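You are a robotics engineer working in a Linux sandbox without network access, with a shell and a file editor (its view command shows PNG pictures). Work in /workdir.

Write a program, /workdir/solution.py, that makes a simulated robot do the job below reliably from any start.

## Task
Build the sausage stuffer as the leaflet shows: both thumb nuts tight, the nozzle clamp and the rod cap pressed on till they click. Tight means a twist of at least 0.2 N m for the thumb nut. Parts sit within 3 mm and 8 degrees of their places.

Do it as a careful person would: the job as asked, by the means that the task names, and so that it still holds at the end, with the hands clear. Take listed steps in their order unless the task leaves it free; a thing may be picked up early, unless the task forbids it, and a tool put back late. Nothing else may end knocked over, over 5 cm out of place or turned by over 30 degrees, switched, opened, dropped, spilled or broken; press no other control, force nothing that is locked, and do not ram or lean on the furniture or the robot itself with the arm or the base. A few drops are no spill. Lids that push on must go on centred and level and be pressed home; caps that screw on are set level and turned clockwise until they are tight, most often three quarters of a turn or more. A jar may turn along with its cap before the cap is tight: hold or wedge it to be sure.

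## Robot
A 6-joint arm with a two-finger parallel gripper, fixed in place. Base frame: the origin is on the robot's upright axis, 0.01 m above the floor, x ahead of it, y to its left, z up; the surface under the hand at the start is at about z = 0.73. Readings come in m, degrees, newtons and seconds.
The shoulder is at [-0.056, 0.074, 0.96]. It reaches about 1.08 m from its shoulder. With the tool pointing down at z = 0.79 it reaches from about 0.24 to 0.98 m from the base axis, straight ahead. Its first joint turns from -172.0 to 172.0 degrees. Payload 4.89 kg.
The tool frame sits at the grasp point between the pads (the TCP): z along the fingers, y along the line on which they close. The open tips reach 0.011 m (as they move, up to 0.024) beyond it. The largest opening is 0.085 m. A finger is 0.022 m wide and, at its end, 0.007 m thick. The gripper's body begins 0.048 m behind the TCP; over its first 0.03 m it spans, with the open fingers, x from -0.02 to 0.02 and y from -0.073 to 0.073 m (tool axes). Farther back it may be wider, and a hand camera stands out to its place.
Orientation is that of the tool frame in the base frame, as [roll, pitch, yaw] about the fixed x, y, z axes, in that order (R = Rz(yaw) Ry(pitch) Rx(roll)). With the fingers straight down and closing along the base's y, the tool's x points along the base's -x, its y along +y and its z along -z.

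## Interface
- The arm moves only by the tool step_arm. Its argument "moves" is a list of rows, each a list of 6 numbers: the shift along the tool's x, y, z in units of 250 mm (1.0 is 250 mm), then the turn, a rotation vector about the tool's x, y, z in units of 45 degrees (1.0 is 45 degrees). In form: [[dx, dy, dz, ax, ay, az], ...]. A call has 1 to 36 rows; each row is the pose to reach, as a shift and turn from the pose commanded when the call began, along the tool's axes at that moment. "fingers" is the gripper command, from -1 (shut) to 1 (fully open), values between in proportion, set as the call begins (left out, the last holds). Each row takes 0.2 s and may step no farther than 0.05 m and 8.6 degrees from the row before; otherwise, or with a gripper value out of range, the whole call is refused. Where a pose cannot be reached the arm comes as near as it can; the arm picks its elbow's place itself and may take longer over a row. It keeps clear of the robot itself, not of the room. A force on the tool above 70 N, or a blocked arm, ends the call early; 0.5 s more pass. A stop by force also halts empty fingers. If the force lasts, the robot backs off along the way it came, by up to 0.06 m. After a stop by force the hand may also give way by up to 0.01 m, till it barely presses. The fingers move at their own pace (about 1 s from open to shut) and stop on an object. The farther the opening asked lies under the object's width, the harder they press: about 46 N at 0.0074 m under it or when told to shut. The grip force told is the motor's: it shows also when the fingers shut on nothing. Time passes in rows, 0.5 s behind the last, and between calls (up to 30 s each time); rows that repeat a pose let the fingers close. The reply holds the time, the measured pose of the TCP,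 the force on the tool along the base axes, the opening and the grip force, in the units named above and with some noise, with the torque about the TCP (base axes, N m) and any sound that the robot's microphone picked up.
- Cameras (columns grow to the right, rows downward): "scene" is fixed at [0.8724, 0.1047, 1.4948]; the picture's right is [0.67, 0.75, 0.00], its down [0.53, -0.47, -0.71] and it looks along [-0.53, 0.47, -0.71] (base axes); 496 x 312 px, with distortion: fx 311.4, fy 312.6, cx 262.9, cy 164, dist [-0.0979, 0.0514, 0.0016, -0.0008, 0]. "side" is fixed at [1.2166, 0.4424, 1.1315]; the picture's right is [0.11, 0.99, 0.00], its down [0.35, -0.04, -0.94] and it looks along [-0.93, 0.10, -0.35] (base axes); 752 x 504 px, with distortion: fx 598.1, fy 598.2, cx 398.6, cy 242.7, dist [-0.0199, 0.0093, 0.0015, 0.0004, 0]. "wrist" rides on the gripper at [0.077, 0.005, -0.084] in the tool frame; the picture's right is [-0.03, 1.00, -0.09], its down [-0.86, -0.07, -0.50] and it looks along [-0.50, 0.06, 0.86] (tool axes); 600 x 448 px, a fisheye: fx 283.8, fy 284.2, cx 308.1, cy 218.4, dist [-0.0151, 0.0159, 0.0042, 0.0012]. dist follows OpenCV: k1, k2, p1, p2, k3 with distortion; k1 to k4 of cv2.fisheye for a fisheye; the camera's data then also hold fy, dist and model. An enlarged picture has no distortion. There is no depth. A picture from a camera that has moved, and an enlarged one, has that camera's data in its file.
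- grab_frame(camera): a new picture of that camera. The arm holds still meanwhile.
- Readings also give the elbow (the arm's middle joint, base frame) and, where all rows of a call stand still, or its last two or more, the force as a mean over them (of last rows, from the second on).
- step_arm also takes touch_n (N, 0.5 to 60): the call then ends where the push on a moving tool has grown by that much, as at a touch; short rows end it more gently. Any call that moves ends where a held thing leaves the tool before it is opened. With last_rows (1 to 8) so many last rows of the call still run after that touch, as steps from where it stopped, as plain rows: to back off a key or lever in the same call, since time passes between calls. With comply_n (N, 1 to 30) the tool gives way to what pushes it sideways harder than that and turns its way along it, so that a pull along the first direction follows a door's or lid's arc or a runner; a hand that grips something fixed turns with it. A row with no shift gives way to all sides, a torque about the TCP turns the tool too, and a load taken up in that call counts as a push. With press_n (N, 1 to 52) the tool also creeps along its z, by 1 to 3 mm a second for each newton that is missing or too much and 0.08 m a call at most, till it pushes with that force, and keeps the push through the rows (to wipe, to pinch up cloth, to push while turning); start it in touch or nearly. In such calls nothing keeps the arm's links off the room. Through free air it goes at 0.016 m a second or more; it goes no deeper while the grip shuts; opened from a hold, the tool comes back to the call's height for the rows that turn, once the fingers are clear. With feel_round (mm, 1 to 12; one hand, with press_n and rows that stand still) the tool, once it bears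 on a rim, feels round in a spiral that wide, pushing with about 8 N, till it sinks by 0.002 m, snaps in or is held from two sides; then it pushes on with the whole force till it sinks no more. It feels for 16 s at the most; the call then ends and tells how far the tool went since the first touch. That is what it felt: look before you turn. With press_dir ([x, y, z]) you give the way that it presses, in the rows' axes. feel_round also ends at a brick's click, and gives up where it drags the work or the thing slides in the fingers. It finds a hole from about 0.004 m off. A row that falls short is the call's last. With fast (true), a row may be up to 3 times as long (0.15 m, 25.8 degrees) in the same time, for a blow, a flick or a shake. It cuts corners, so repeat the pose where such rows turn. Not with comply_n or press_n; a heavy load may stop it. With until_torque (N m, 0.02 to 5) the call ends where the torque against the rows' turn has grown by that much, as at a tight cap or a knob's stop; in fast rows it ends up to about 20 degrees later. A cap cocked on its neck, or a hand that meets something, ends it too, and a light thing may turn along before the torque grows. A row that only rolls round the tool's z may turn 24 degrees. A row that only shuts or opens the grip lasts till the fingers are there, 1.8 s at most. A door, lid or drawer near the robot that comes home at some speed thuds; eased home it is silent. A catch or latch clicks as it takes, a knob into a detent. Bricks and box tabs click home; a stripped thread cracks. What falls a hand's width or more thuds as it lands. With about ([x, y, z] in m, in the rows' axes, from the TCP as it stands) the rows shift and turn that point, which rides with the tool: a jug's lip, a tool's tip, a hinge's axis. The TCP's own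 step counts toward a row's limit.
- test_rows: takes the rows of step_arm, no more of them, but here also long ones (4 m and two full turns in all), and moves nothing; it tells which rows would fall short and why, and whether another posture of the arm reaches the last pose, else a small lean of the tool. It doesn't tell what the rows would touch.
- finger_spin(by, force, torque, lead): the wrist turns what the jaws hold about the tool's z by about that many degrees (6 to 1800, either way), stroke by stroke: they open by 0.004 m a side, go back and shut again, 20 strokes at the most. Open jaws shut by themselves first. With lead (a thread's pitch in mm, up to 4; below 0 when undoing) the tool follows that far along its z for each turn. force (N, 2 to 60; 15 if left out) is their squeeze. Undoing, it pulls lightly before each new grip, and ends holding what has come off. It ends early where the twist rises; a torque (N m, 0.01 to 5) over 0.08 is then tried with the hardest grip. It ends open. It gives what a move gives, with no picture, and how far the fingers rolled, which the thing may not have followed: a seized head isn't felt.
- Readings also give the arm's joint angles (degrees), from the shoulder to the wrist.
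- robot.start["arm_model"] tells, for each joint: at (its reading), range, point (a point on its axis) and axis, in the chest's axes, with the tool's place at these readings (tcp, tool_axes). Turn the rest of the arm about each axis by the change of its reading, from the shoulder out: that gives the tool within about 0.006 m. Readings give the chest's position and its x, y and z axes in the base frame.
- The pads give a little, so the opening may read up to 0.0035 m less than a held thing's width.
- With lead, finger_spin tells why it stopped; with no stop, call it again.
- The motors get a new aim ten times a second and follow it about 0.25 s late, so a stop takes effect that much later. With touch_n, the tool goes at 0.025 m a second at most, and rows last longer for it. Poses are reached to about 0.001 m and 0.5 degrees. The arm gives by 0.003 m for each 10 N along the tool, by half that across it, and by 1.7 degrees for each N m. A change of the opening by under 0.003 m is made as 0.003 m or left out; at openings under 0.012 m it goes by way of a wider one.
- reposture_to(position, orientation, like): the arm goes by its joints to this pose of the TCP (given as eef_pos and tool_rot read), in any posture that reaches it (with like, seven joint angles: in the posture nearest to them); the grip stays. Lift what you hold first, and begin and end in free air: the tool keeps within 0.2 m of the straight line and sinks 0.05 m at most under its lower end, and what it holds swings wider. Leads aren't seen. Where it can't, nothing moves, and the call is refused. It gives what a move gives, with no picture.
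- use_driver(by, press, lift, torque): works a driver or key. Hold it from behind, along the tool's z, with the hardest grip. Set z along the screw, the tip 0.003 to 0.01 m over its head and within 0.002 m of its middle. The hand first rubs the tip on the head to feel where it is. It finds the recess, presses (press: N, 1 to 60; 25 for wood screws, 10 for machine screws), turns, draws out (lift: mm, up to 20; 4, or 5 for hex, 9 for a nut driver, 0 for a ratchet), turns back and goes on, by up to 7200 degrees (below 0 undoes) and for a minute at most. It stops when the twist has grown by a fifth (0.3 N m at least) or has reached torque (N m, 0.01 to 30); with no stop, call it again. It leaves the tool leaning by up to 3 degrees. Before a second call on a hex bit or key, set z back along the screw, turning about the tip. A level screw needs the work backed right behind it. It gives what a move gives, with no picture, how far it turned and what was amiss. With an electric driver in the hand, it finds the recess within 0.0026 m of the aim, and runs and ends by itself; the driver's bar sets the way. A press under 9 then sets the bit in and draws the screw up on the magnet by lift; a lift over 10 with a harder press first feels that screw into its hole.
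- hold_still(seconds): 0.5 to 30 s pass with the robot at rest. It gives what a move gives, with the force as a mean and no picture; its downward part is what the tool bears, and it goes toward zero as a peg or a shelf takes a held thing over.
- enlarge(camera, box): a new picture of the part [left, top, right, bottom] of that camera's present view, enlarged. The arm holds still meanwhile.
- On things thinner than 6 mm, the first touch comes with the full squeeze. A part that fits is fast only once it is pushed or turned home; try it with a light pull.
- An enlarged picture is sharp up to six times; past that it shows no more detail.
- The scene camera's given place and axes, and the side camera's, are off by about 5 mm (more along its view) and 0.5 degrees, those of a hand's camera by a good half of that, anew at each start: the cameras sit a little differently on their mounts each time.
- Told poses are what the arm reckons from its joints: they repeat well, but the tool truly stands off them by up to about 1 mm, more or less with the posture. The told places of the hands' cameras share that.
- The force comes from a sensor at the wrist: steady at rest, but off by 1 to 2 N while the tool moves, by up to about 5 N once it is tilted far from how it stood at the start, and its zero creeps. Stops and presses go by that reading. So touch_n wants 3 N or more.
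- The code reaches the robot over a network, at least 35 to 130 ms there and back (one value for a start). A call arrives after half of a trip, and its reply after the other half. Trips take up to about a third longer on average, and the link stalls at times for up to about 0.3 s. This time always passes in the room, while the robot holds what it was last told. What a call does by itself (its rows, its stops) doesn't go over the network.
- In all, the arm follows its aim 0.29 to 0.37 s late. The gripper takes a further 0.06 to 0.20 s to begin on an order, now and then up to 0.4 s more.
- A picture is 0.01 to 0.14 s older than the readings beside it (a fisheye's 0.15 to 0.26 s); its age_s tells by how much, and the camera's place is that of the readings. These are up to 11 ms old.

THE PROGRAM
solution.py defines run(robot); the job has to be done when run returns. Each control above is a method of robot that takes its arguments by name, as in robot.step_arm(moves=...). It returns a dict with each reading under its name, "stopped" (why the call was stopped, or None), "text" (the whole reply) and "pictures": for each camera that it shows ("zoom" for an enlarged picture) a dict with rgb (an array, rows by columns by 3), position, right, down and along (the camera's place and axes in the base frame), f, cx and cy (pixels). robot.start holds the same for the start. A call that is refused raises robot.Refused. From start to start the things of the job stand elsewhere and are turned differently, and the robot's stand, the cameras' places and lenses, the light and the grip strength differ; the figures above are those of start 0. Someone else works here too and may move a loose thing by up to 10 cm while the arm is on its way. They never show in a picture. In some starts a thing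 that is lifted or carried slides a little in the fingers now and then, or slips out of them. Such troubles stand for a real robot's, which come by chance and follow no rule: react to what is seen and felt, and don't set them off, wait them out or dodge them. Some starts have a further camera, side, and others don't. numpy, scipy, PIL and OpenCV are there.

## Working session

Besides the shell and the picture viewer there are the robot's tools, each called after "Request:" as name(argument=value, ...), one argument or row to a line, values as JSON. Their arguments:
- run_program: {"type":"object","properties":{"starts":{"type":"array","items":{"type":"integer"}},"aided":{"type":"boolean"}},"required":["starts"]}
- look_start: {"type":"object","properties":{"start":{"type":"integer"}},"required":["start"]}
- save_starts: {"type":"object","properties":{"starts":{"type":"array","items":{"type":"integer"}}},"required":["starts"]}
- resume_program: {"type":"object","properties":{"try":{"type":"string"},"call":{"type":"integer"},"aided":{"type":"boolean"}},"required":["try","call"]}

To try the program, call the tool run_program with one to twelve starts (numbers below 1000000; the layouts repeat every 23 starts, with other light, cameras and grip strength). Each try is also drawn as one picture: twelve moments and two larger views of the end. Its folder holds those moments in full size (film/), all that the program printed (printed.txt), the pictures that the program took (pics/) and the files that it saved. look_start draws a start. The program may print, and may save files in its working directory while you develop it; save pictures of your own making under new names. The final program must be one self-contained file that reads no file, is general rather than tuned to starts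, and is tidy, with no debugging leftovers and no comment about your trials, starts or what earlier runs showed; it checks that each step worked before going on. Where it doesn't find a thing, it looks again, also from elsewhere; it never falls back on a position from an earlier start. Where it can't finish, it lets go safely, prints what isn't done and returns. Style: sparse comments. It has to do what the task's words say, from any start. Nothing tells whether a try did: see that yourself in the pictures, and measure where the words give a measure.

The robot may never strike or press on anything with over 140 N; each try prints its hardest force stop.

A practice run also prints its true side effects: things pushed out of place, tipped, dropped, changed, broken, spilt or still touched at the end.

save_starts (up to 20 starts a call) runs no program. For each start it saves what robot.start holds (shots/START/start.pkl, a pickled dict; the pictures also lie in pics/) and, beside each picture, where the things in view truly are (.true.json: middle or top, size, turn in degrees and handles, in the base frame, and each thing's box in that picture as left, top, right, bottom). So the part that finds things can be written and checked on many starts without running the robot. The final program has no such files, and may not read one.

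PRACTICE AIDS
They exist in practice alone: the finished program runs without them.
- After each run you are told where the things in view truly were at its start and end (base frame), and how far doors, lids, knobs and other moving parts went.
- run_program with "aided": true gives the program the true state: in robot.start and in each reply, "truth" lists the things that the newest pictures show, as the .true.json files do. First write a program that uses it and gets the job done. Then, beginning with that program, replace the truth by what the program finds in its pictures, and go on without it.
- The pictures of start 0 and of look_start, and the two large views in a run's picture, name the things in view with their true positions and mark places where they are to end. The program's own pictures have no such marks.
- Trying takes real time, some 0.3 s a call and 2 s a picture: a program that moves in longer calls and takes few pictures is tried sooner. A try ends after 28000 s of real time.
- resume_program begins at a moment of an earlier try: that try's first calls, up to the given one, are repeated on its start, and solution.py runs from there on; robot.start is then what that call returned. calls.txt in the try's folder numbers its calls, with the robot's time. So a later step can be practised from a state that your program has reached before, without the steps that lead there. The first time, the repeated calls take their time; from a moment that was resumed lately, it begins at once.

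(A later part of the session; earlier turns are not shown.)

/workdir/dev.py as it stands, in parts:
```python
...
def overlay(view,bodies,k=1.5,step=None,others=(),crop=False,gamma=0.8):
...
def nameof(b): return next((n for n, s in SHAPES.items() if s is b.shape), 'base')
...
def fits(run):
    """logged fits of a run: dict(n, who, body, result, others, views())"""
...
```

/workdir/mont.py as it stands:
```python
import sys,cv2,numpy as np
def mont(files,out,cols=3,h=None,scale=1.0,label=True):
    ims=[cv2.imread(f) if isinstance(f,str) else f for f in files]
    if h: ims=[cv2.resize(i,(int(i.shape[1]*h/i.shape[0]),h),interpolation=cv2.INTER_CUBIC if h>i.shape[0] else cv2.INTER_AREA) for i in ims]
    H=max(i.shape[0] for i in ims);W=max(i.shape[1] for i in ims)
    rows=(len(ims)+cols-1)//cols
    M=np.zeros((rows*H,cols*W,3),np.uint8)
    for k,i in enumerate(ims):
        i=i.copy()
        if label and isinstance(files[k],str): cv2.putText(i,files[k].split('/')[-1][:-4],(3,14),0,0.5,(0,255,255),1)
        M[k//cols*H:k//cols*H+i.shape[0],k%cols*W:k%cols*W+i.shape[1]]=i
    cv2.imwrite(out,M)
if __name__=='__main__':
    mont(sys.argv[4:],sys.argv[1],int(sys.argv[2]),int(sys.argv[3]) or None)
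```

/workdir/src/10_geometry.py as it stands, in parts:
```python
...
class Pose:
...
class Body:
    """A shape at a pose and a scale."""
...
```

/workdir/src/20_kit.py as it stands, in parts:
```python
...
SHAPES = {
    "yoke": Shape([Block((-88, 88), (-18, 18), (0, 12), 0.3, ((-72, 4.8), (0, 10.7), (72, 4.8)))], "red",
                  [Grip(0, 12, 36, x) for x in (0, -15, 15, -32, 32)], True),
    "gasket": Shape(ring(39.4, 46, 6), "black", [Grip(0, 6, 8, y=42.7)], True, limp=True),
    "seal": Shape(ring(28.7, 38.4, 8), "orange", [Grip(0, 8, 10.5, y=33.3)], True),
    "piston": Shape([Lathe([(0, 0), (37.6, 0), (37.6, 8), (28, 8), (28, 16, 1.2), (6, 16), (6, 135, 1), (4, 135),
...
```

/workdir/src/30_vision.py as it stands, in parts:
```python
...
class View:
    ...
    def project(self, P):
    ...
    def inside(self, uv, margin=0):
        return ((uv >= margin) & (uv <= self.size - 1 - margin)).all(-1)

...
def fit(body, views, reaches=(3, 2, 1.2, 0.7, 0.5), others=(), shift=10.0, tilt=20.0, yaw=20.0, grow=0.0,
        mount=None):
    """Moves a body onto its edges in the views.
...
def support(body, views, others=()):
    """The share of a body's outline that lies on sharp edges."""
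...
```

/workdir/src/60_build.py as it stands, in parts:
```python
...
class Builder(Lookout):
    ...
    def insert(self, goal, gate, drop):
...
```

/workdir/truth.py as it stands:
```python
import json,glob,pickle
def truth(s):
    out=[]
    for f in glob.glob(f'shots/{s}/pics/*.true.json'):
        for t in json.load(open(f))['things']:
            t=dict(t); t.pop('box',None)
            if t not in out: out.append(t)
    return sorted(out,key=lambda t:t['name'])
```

```bash
cd /workdir
cat > sl <<'EOF'
#!/bin/bash
awk -v a="#$2" -v b="#$(($3+1))" '$1==a{p=1} ($1 ~ /^#/ && substr($1,2)+0 >= substr(b,2)+0){exit} ($1 ~ /^#/ && substr($1,2)+0 >= substr(a,2)+0){p=1} p' runs/$1/log.txt | sed -E "s/ T\[[^]]*\]//; s/ +/ /g; s/'//g; s/stopped: .stopped in row [0-9]+: //; s/touch_n/tn/" | cut -c1-${4:-170}
EOF
chmod +x sl; grep STEP runs/016_start2/log.txt | awk '{printf "%s:%s ", $2, $NF}'; echo; grep -m1 'PLAN white' runs/016_start1/log.txt; ./sl 016_start1 60 90; R=runs/016_start1; python3 mont.py v/a.png 3 400 $(ls $R/o00[5-8]*whitenozzle* | head -6)
```

```text
0:169 1:233 2:326 3:398 4:456 5:539 6:630 7:700 8:770 9:865 10:1057 11:1123 12:1203 13:1266 14:2268 15:3212 
PLAN white nozzle c5.3 g2.1 tilt -50 tip [-13.3    0.    54.14] w 21.0 op 16 0.3s
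 #60 t115 24 p[274.5 335. 858.7] F[ 0.4 0.9 -0.2] w36.8 g0 
 #62 t117 9 {tn: 6.0} p[274.6 335.1 816.7] F[0.3 0.6 0.4] w36.8 g0 
 #63 t119 3 {fingers: -1.0} p[275. 336. 816.9] F[0.6 0.7 0.4] w20.4 g41 
 #64 t121 5 {tn: 15} p[275. 336. 837.] F[ 0.2 1. -0.2] w20.4 g41 
 #65 t127 25 p[562.1 371.9 842.5] F[-1. -1.7 0. ] w20.4 g40 
SEE load white nozzle [66] at [562.3 403.8 837.6] d[ 0.1 -0.1 -0.4] rot[-0. -0.1 -0.1] tilt 90.1 sup 0.65 tint 0.62
 #67 t128 1 p[562.7 373. 842.4] F[-1. -1.5 0.2] w20.4 g41 
 #68 t130 6 {tn: 6.0} p[562.8 372.9 814.3] F[-1.4 -1.8 0.3] w20.4 g41 
 #69 t131 4 p[562.8 373. 814.2] F[-1.3 -1.8 0.2] w20.4 g41 
SEE load white nozzle [70] at [563. 404.7 809.3] d[ 0.1 -0. -0.1] rot[-0. -0. 0.] tilt 90.1 sup 0.65 tint 0.63
 #71 t132 1 {tn: 6.0} p[562.8 373. 814.3] F[-1.3 -1.8 0.2] w20.4 g41 
 #72 t134 5 {tn: 7} p[562.8 373.1 807.9] F[-1.6 -2. 4.1] w20.4 g41 
 #73 t135 6 {tn: 7} p[562.9 373.2 807.3] F[-1.2 -1.4 0.9] w20.4 g41 {TOUCH"}
 #74 t136 1 {tn: 7} p[563.1 373.1 807.3] F[-1.6 -1.5 4.9] w20.4 g40 
 #75 t137 6 {tn: 7} p[563.2 372.6 805.9] F[-1.3 -1.9 -0.4] w20.4 g40 {TOUCH"}
SINK False h 29.2
 #76 t138 3 p[562.7 371.9 806.6] F[-1. -1.5 0.9] w20.4 g41 
SEE load white nozzle [77] at [563.1 403.5 802.2] d[-0.2 0.1 -0.4] rot[-0. -1.3 -0.1] tilt 91.6 sup 0.61 tint 0.55
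 #78 t139 2 {tn: 6.0} p[562.3 373.3 815. ] F[-1.2 -1.5 0.1] w20.4 g41 
 #79 t141 4 p[562.3 373.3 814.9] F[-1.2 -1.4 -0.2] w20.4 g41 
SEE load white nozzle [80] at [562.8 404.8 809.7] d[-0.2 -0.1 -0.2] rot[ 0.1 -0.5 0. ] tilt 90.0 sup 0.57 tint 0.65
 #81 t142 1 {tn: 6.0} p[562.3 373.2 813.7] F[-1.4 -1.6 0. ] w20.4 g41 
 #82 t143 4 {tn: 7} p[562.5 373.3 808.4] F[-1.9 -2.4 4.2] w20.4 g41 
 #83 t144 6 {tn: 7} p[562.8 373.5 807.9] F[-1.2 -1.1 2.4] w20.4 g41 {TOUCH"}
 #84 t146 2 {tn: 7} p[562.9 373.1 807.7] F[-2.2 -2.1 6.4] w20.4 g41 
 #85 t147 6 {tn: 7} p[563.2 373.1 806.6] F[-1.2 -1.8 -0.1] w20.4 g40 {TOUCH"}
SINK False h 29.8
 #86 t148 3 p[562.7 373.4 807.5] F[-1.2 -0.7 2.1] w20.4 g40 
SEE load white nozzle [87] at [563.1 404.7 802.8] d[-0.2 0. -0.5] rot[ 0. -1.1 -0.1] tilt 91.3 sup 0.68 tint 0.59
 #88 t155 6 {press_n: 10, feel_round: 3} p[562.2 369.2 794.3] F[-1.7 -2.4 7. ] w20.0 g41 {stopped: stopped in row 6: it sank and bears again, or is held from two sides; t
 #89 t157 6 {press_n: 2} p[562.2 369.2 793.8] F[-1.7 -1.8 2.2] w20.0 g41 
 #90 t158 5 {tn: 7} p[562.5 369.1 793.6] F[-1.2 -2.1 2.2] w20.0 g41 {TOUCH"}
SINK False h 28.3
```

View /workdir/v/a.png

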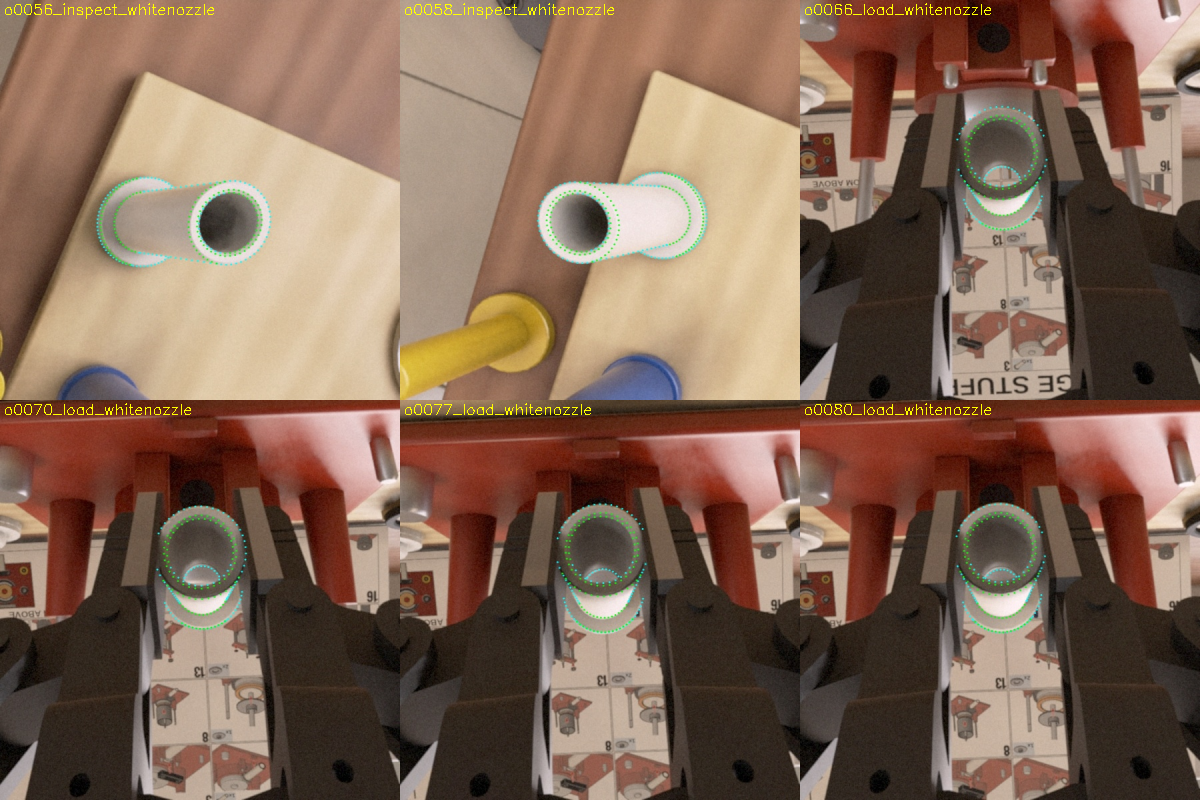

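```bash
cd /workdir; ./sl 016_start2 97 101 130; ./sl 016_start2 113 120 130; echo; ./sl 016_start2 320 343 130; echo; grep -v '^  #' runs/016_start2/log.txt | sed -n '/STEP 15/,$p' | head -5 | cut -c1-170;  grep -v '^  #' runs/016_start1/log.txt | sed -n '/STEP 3/,$p' | grep -v SEARCH | head -20 | cut -c1-150; grep 'SEE over' runs/016_start2/log.txt | sed -E 's/\[[0-9, ]*\] at \[[^]]*\]//; s/ +/ /g' | cut -c9-
```

```text
 #97 t182 5 {tn: 7} p[489.5 469.3 819.4] F[ 0.5 0.3 -0.3] w17.1 g83 
 #98 t182 1 {tn: 7} p[489.2 469.7 817.4] F[0.1 0.7 0.2] w17.1 g83 
 #99 t184 4 {tn: 7} p[489.6 469.8 815.5] F[-0.1 0.3 1.1] w17.1 g83 {TOUCH"}
 #100 t185 3 {tn: 7} p[489.5 469.7 815.5] F[0.2 0.4 1.3] w17.1 g83 {TOUCH"}
SINK False h 1.9
 #101 t187 3 p[489.5 469.6 815.5] F[0.1 0.4 1. ] w17.1 g83 
SEE load clamp [102] at [486.5 469.9 793.2] d[-0.1 -0.1 0.1] rot[-0.1 -0.1 0. ] tilt 0.2 sup 0.68 tint 0.98
 #113 t205 6 {press_n: 10, feel_round: 3} p[487.1 469.6 815.7] F[0. 1.6 7.4] w17.1 g83 {stopped: stopped in row 6: it sank and bea
 #114 t207 6 {press_n: 2} p[487.6 469.6 815.6] F[-0.3 -0.1 1.6] w17.1 g82 
 #115 t208 3 {tn: 7} p[487.8 469.5 815.3] F[0.1 0.1 1.4] w17.1 g83 {TOUCH"}
SINK True h 1.6
 #116 t210 8 {press_n: 10} p[487.9 469.6 815.1] F[-1.5 -0.9 9. ] w17.1 g83 
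 #117 t213 8 {press_n: 20} p[487.4 469.7 814.1] F[-4.5 -4. 17.8] w17.1 g83 {heard: snap}
 #118 t215 6 {press_n: 2} p[487.4 469.6 814.2] F[-0.2 -0.3 4.2] w17.1 g82 
 #119 t216 3 {fingers: -0.41} p[487.1 469.3 813.1] F[ 0.4 0. -0. ] w25.5 g0 
 #120 t217 3 p[488.1 470.1 823.5] F[ 0.5 0. -0.5] w25.5 g0 

 #320 t596 4 p[473.2 535.6 939.1] F[-1. 0.9 -1.1] w35.0 g83 
SEE load yoke [321] at [480.1 536.4 924.1] d[ 0. 0. -0.1] rot[ 0.2 -0. -0.1] tilt 0.2 sup 0.77 tint 0.88
 #322 t598 1 {tn: 6.0} p[473.2 535.6 939. ] F[-1. 0.9 -1.2] w35.0 g83 
 #323 t599 4 {tn: 7} p[472.9 535.6 931.5] F[-2.2 0.8 -1.2] w35.0 g83 
 #324 t601 5 {tn: 7} p[472.7 535.8 914.9] F[-1.7 0.5 0.2] w35.0 g83 {TOUCH"}
 #325 t602 2 {tn: 7} p[472.6 535.8 914.8] F[-2.3 0.2 1.4] w35.0 g82 {TOUCH"}
SINK False h 11.9
 #326 t603 3 p[472.7 535.4 914.9] F[-2.5 0.8 -1.6] w35.0 g83 
SEE load yoke [327] at [479.4 536.2 900. ] d[ 0.1 -0. -0.2] rot[-0.2 0.2 0.1] tilt 0.7 sup 0.77 tint 0.87
 #328 t605 5 {tn: 6.0} p[473.8 535. 938.7] F[-1.3 0.2 -2.1] w35.0 g83 
 #329 t607 4 p[473.8 534.9 938.6] F[-1. 0.6 -2. ] w35.0 g83 
SEE load yoke [330] at [480.6 535.7 923.6] d[-0. -0. 0.1] rot[ 0.2 -0.1 -0.1] tilt 0.4 sup 0.66 tint 0.88
 #331 t608 1 {tn: 6.0} p[472.9 535.5 939.1] F[-1.2 0.9 -1.6] w35.0 g82 
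 #332 t610 5 {tn: 7} p[472.5 535.9 931.5] F[-1. 0.4 -1.5] w34.6 g83 
 #333 t611 5 {tn: 7} p[472.7 535.7 914.8] F[-2.3 0.5 -0.2] w34.6 g83 {TOUCH"}
 #334 t612 2 {tn: 7} p[472.2 536. 913.7] F[-1.2 0.3 -0.2] w34.6 g82 {TOUCH"}
SINK False h 10.8
 #335 t614 3 p[472.5 536. 914.2] F[-1. 0.8 0.4] w34.6 g83 
SEE load yoke [336] at [479.4 536.8 899.4] d[ 0. 0. -0.1] rot[-0. -0.2 -0. ] tilt 0.6 sup 0.58 tint 0.86
 #337 t618 6 {press_n: 10, feel_round: 3} p[472.4 536. 903.3] F[-1.5 0.3 4.6] w34.6 g83 {stopped: stopped in row 6: it sank and be
 #338 t619 6 {press_n: 2} p[472.5 536. 903.3] F[-0.9 0.8 0.3] w34.6 g82 
 #339 t621 3 {fingers: 0.0} p[472.5 536. 903.4] F[-0.9 0.8 0.3] w42.9 g0 
 #340 t622 3 p[472.7 535.7 912.7] F[-1. 0.6 -0.3] w42.9 g0 
 #341 t624 7 p[472.7 536.2 943.2] F[-1.2 0.5 -0. ] w42.9 g0 
SEE over yoke [342] at [479.5 536.6 888. ] d[-0.3 0.2 0. ] rot[-0.1 -0. -0.2] tilt 0.2 sup 0.84 tint 0.97
STEP 10 bush real 1057
 #343 t630 24 p[803.8 355.7 866.1] F[ 0.1 0.6 -0.4] w42.9 g0 

STEP 15 buffer real 3212
SEE inspect buffer [474, 476] at [632.8 342.4 740.1] d[0.3 0.1 0.4] rot[ 1.5  0.3 -3.9] tilt 0.2 sup 0.60 tint 0.96
PLAN buffer c4.2 g2.9 tilt 0 tip [0.  0.  3.7] w 26.9 op 16 4.4s
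buffer: the fingers missed the part; trying again
SEE inspect buffer [486, 488] at [632.5 342.5 739.6] d[-0.3  0.1 -0.5] rot[ 0.  -0.  -1.6] tilt 0.1 sup 0.75 tint 0.96
STEP 3 piston real 818
SEE inspect piston [264, 266] at [727.7 569.1 824.3] d[-0.2  0.8 -1. ] rot[-0.1 -0.2 -0.2] tilt 0.4 sup 0.57 tint 0.74
PLAN piston c2.3 g2.1 tilt 10 tip [  2.75   0.   100.26] w 11.4 op 16 0.2s
SEE load piston [274] at [563.8 498.1 911.2] d[ 0.4  0.2 -0.7] rot[ 0.1 -0.3  0. ] tilt 0.3 sup 0.59 tint 0.67
SEE load piston [278] at [564.  499.  891.9] d[ 0.2  0.  -0.3] rot[-0.  -0.1  0. ] tilt 0.4 sup 0.61 tint 0.67
SINK False h 1.8
SEE load piston [284] at [564.  498.4 884.8] d[ 0.1  0.  -0.2] rot[-0. -0.  0.] tilt 0.4 sup 0.55 tint 0.66
SEE load piston [287] at [564.5 499.  890.8] d[-0.1 -0.   0. ] rot[0. 0. 0.] tilt 0.2 sup 0.62 tint 0.66
SINK False h 2.0
SEE load piston [296] at [562.9 498.8 884.9] d[-0.   0.  -0.1] rot[ 0.  -0.1  0. ] tilt 0.3 sup 0.64 tint 0.66
SINK False h 2.1
SEE load piston [304] at [562.3 499.4 891.1] d[-0.2 -0.2 -0. ] rot[ 0.3 -0.8 -0.1] tilt 0.6 sup 0.60 tint 0.66
SEE load piston [307] at [563.6 499.3 892.1] d[ 0.  0. -0.] rot[-0.1 -0.   0.1] tilt 0.3 sup 0.59 tint 0.66
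SINK False h 1.7
SEE load piston [316] at [564.3 498.5 884.9] d[-0.1  0.1 -0. ] rot[-0.1  0.   0.1] tilt 0.4 sup 0.63 tint 0.66
SINK False h 2.6
piston: the part does not go in; trying again
SEE inspect piston [329, 331] at [407.  480.7 831.9] d[24.5 18.3  6.2] rot[ 2.9 19.2 86.8] tilt 17.6 sup 0.61 tint 0.86
PLAN piston c2.2 g2.1 tilt 10 tip [  2.75   0.   100.26] w 11.4 op 16 0.2s
SEE load piston [339] at [563.9 498.1 911.3] d[ 0.5 -0.5 -0.5] rot[-0.1 -0.4  0. ] tilt 0.5 sup 0.58 tint 0.67
 white nozzle d[-0.9 -0.1 0.4] rot[-0.6 -0.1 -0.3] tilt 89.4 sup 0.77 tint 0.76
 clamp d[-1.1 -0.6 0.5] rot[ 0.2 -0.1 0.1] tilt 0.1 sup 0.86 tint 0.95
 gasket d[-0.8 -0.4 0.1] rot[ 0.8 -0.4 0. ] tilt 0.8 sup 0.68 tint 0.96
 piston d[-0.4 -0.5 1. ] rot[ 0.2 -0.2 -0. ] tilt 0.2 sup 0.67 tint 0.78
 seal d[ 0.2 -0.6 0.7] rot[ 0. -0.3 0. ] tilt 0.2 sup 0.81 tint 0.95
 disc d[-0. 0. 0.3] rot[ 0.2 -0. -0. ] tilt 0.2 sup 0.74 tint 0.75
 barrel d[-0.7 -0.3 -0.1] rot[-0.1 -0. 0. ] tilt 0.2 sup 0.77 tint 0.88
 sleeve d[-0.4 -0.4 0.2] rot[-0.2 0.2 0. ] tilt 0.4 sup 0.76 tint 0.97
 sleeve d[-0.3 -0. 0.4] rot[-0.2 0.2 0. ] tilt 0.4 sup 0.76 tint 0.94
 yoke d[-0.3 0.2 0. ] rot[-0.1 -0. -0.2] tilt 0.2 sup 0.84 tint 0.97
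 bush d[ 0.4 -0.1 0.4] rot[ 0.3 0.2 -0. ] tilt 0.4 sup 0.80 tint 0.87
 washer d[-0.2 -0.5 0.5] rot[ 0.2 -0.1 -0. ] tilt 0.2 sup 0.81 tint 0.64
 washer d[-0.3 -0. 0.2] rot[ 0.5 0.4 -0. ] tilt 0.7 sup 0.82 tint 0.86
 nut d[-0.4 -0.3 -0.6] rot[-0.5 0.4 -0. ] tilt 0.8 sup 0.78 tint 0.97
 nut d[-0.4 0.3 -0.7] rot[-0.8 0.8 -0. ] tilt 1.2 sup 0.78 tint 0.97
```

```bash
cd /workdir; export OMP_NUM_THREADS=1 OPENBLAS_NUM_THREADS=1; grep "fingers': -1.0" runs/016_start2/log.txt | sed -E 's/ +/ /g' | awk '{printf "%s %s %s; ", $1, $(NF-1), $NF}' | cut -c1-500; echo; cat > /tmp/a.py <<'EOF'
import sys; sys.path.insert(0,'/workdir')
from dev import *
for run in ('016_start1','016_start2'):
    last=None;c=0
    for e in fits(run):
        if e['who'] not in('load','over'): continue
        n=nameof(e['body']); c=c+1 if n==last else 0; last=n
        if c>1 and e['who']=='load': continue
        V=e['views'](); base=e['others'][0]; oth=e['others'][1:]+[e['result']]
        r=fit(base,V,(2,1.5,1,.7,.5),oth,shift=1,tilt=0,yaw=0)
        print(('\n'+n[:6]) if c==0 else '',e['who'][0],(r.pose.p-base.pose.p).round(1),'%.2f'%support(r,V,oth),(e['result'].middle-e['body'].middle).round(1) if e['who']=='over' else '',end=' ')
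EOF
python3 /tmp/a.py | sed -E 's/ +/ /g' | cut -c1-200
```

```text
#63 w20.9 g82; #88 w17.1 g83; #131 w6.8 g83; #154 w11.0 g82; #178 w9.5 g83; #206 w24.7 g82; #234 w3.4 g79; #262 w17.9 g83; #286 w17.9 g83; #310 w35.0 g83; #351 w30.8 g83; #379 w20.9 g82; #403 w21.3 g83; #427 w28.9 g83; #454 w28.1 g83; #481 w19.8 g83; #494 w20.1 g83; #507 w20.1 g83; #519 w19.4 g83; #531 w20.1 g83; #544 measured one'}; #557 w20.1 g83; #569 w19.8 g83; #582 w19.4 g83; #595 w19.4 g83; #608 w20.1 g83; #620 w20.1 g83; #634 w20.1 g83; #648 w19.4 g83; 


white l [ 0.1 -0.6 0.4] 0.73 l [-0. -0.6 0.3] 0.69 o [0.3 0.3 0.3] 0.63 [0. 0. 0.] o [0.2 0.2 0.3] 0.73 [-0.1 0.2 0.4] 
clamp l [0.3 0. 0.2] 0.63 l [ 0.5 -0.1 0.2] 0.56 o [ 0.3 -0.1 -0.1] 0.59 [-0.1 -0.1 1.2] o [0.3 0.2 0.1] 0.60 [0.3 0.1 0.4] 
gasket l [ 0.4 -0. 0.6] 0.58 l [ 0.2 -0.1 0.5] 0.47 o [0.4 0. 0.2] 0.69 [ 0.1 -0.2 0.7] 
piston l [0.3 0.1 0.2] 0.73 l [0. 0.1 0.1] 0.73 
white l [-0. 0.2 0.4] 0.76 l [-0.1 -0.1 0.4] 0.66 o [-0. 0.2 0.2] 0.69 [-0.9 -0.1 0.4] 
clamp l [ 0.3 0.2 -0.2] 0.69 l [0.4 0.2 0.3] 0.63 o [-0.7 -0.3 -0.2] 0.54 [-1.1 -0.6 0.5] 
gasket l [-0.9 -0.3 0.3] 0.55 l [-0.6 -0.4 -0. ] 0.40 o [-0.2 -0.2 -0.6] 0.53 [-0.8 -0.4 0.1] 
piston l [-0.8 -0.2 -0.4] 0.66 l [-1. -0.4 -0.3] 0.66 o [-0.6 -0.4 -0.3] 0.64 [-0.4 -0.5 1. ] 
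seal l [-1.5 -0.6 -1. ] 0.55 l [-0.7 -0.4 -1.1] 0.54 o [-1.1 -0.3 -1.2] 0.49 [ 0.2 -0.6 0.7] 
disc l [0. 0. 0.] 0.00 l [0. 0. 0.] 0.00 o [-0.6 -0.6 -0.1] 0.58 [-0. 0. 0.3] 
barrel l [-1. -1.2 -1.1] 0.71 l [-0.8 -1.1 -1.1] 0.67 o [-0.6 -0.6 -0.6] 0.53 [-0.7 -0.3 -0.1] 
sleeve l [-1. -0.8 -0.6] 0.70 l [-0.8 -1.1 -0.7] 0.69 o [-0.7 -1.2 -0.5] 0.65 [-0.4 -0.4 0.2] o [ 0.1 0.6 -0.8] 0.64 [-0.3 -0. 0.4] 
yoke l [-0.3 -0.8 0.2] 0.58 l [-1. -0.6 0.4] 0.70 o [-0.9 -0.6 -0.3] 0.70 [-0.3 0.2 0. ] 
bush l [-1. -0.1 -0.5] 0.67 l [0. 0. 0.] 0.00 o [0. 0. 0.] 0.00 [ 0.4 -0.1 0.4] 
washer l [-0.4 -0.7 -0.5] 0.57 l [0. 0. 0.] 0.00 o [-0.4 -0.8 -0.5] 0.55 [-0.2 -0.5 0.5] o [-0.8 -0.3 -0.4] 0.58 [-0.3 -0. 0.2] 
nut l [-0.2 -0.5 -0.2] 0.33 l [0. 0. 0.] 0.00 o [-0.4 -0.3 -0.1] 0.61 [-0.4 -0.3 -0.6] o [ 0.1 -0.1 -0.1] 0.62 [-0.4 0.3 -0.7] 
```

```bash
cd /workdir; export OMP_NUM_THREADS=1 OPENBLAS_NUM_THREADS=1; grep SEARCH runs/016_start1/log.txt | head -17 | sed 's/\.0//g; s/SEARCH//' | tr '\n' ';'; echo;  grep -v '^  #' runs/016_start1/log.txt | sed -n '/STEP 3/,$p' | grep -E 'piston' | tail -22 | cut -c1-140 | grep -v load; cat > /tmp/b.py <<'EOF'
import sys; sys.path.insert(0,'/workdir')
from dev import *
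F=fits('016_start1'); e=F[0]; V=e['views'](); ims=[]
for name,mid in (('barrel',[240,633,789]),('palm grip',[349,440,756])):
    b=Body(SHAPES[name],Pose(),e['body'].scale); b+=mid-b.middle
    vs=[v for v in V if v.inside(v.project(b.middle))]; print(name,len(vs))
    ims+=([overlay(v,[b],2,crop=240) for v in vs]+[np.zeros((240,240,3),'uint8')]*5)[:5]
e=[e for e in F if e['who']=='search' and nameof(e['body'])=='piston'][-3]; V=e['views']()
b=Body(SHAPES['washer'],Pose([478,531,771]),8)
vs=[v for v in V if v.inside(v.project(b.middle),80)]; print(len(vs))
ims+=[overlay(v,[b],1,crop=240,step=30) for v in vs[::2]][:5]
cv2.imwrite('v/a.png',np.vstack([np.hstack((ims+ims)[i:i+5]) for i in (0,5,10)]))
EOF
python3 /tmp/b.py
```

```text
 yoke 1 26 43 [(0.71, [256, -47, 14], 0)] 29s; gasket 1 26 43 [(0.73, [-181, 58, 12], 0)] 3s; seal 1 26 43 [(0.69, [287, 60, 13], 0)] 5s; piston 1 26 43 [(0.55, [171, 75, 83], 0)] 4s; barrel 1 26 43 [] 45s; disc 1 26 43 [(0.57, [-309, -34, 8], 2)] 3s; blue nozzle 1 26 43 [(0.71, [-230, -166, 41], 0)] 1s; white nozzle 1 26 43 [(0.62, [-300, -179, 41], 0)] 2s; yellow nozzle 1 26 43 [(0.66, [-233, -223, 33], 0)] 1s; palm grip 1 26 43 [(0.47, [-225, -63, 10], 1)] 34s; sleeve 2 26 43 [(0.73, [379, -104, 29], 0), (0.7, [-47, -224, 30], 0)] 1s; clamp 1 26 43 [(0.7, [-116, -196, 8], 1)] 7s; buffer 1 26 43 [(0.7, [343, -153, 8], 1)] 1s; bush 1 26 43 [(0.69, [5, -178, 12], 1)] 1s; nut 2 26 43 [(0.69, [275, -172, 9], 1), (0.65, [277, -222, 0], 0)] 2s; cap 1 26 43 [(0.72, [287, -117, 10], 3)] 4s; washer 2 26 43 [(0.64, [190, -162, 11], 7), (0.4, [-304, 208, 4], 88)] 27s;
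piston: the part does not go in; trying again
SEARCH piston 1 2 1 [(0.61, [-163.0, -19.0, 90.0], 17)] 3s
SEE inspect piston [394, 396] at [408.4 481.7 831.4] d[25.9 19.3  5.7] rot[ 3.1 18.2 86.7] tilt 16.7 sup 0.61 tint 0.86
PLAN piston c2.2 g2.1 tilt 10 tip [  2.75   0.   100.26] w 11.4 op 16 0.2s
piston: the part does not go in; trying again
SEARCH piston 1 2 1 [(0.11, [-190.0, 23.0, 36.0], 90)] 5s
SEE inspect piston FAILED[453, 455] at [382.5 462.4 825.7] d[0. 0. 0.] rot[0. 0. 0.] tilt 0.0 sup 0.05 tint 0.23
SEARCH piston 1 26 43 [] 84s
SEARCH piston 1 37 43 [] 106s
SEARCH piston 1 37 9 [] 281s
SEARCH piston 1 37 43 [] 110s
SEARCH piston 1 37 9 [] 260s
SEARCH piston 1 36 43 [] 124s
SEARCH piston 1 36 9 [] 289s
barrel 2
palm grip 9
8
```

View /workdir/v/a.png

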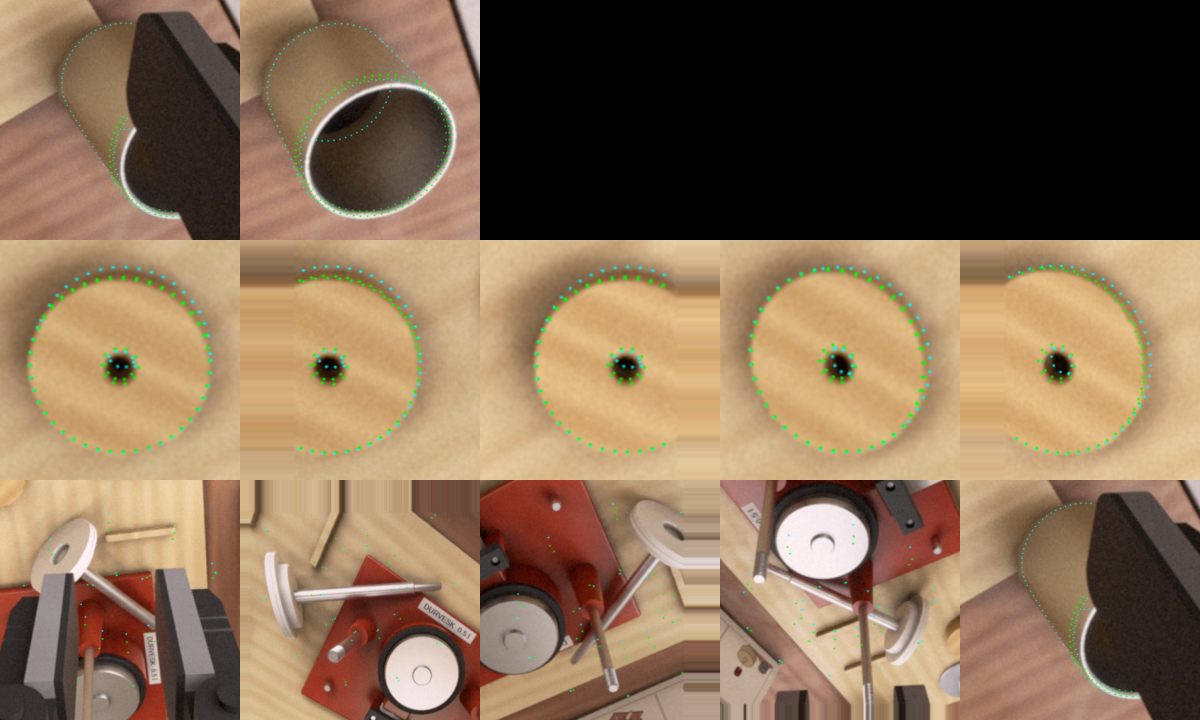

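```bash
cd /workdir && ls && wc -l src/*.py x_*.py dev.py
```

```text
ba.py
basefit.pkl
build.py
cal0.pkl
cal1.pkl
cal2.pkl
cal3.pkl
cal4.pkl
cal5.pkl
cal6.pkl
cal7.pkl
dev.py
ex_base.py
lg.py
m_base.py
m_parts.py
mont.py
mount0.pkl
parts0.pkl
parts1.pkl
parts2.pkl
parts3.pkl
parts4.pkl
parts5.pkl
parts6.pkl
parts7.pkl
pics
resume.py
runs
shots
sl
solution.py
src
start0
t.py
t_plan.py
t_search.py
truth.py
v
views0.pkl
x_dev.py
x_exp.py
x_state.py
x_survey.py
x_try.py
   316 src/10_geometry.py
    86 src/20_kit.py
   260 src/30_vision.py
   126 src/35_scene.py
   196 src/40_arm.py
   210 src/50_plan.py
   443 src/60_build.py
    81 x_dev.py
    25 x_exp.py
     2 x_state.py
    55 x_survey.py
    15 x_try.py
    95 dev.py
  1910 total
```

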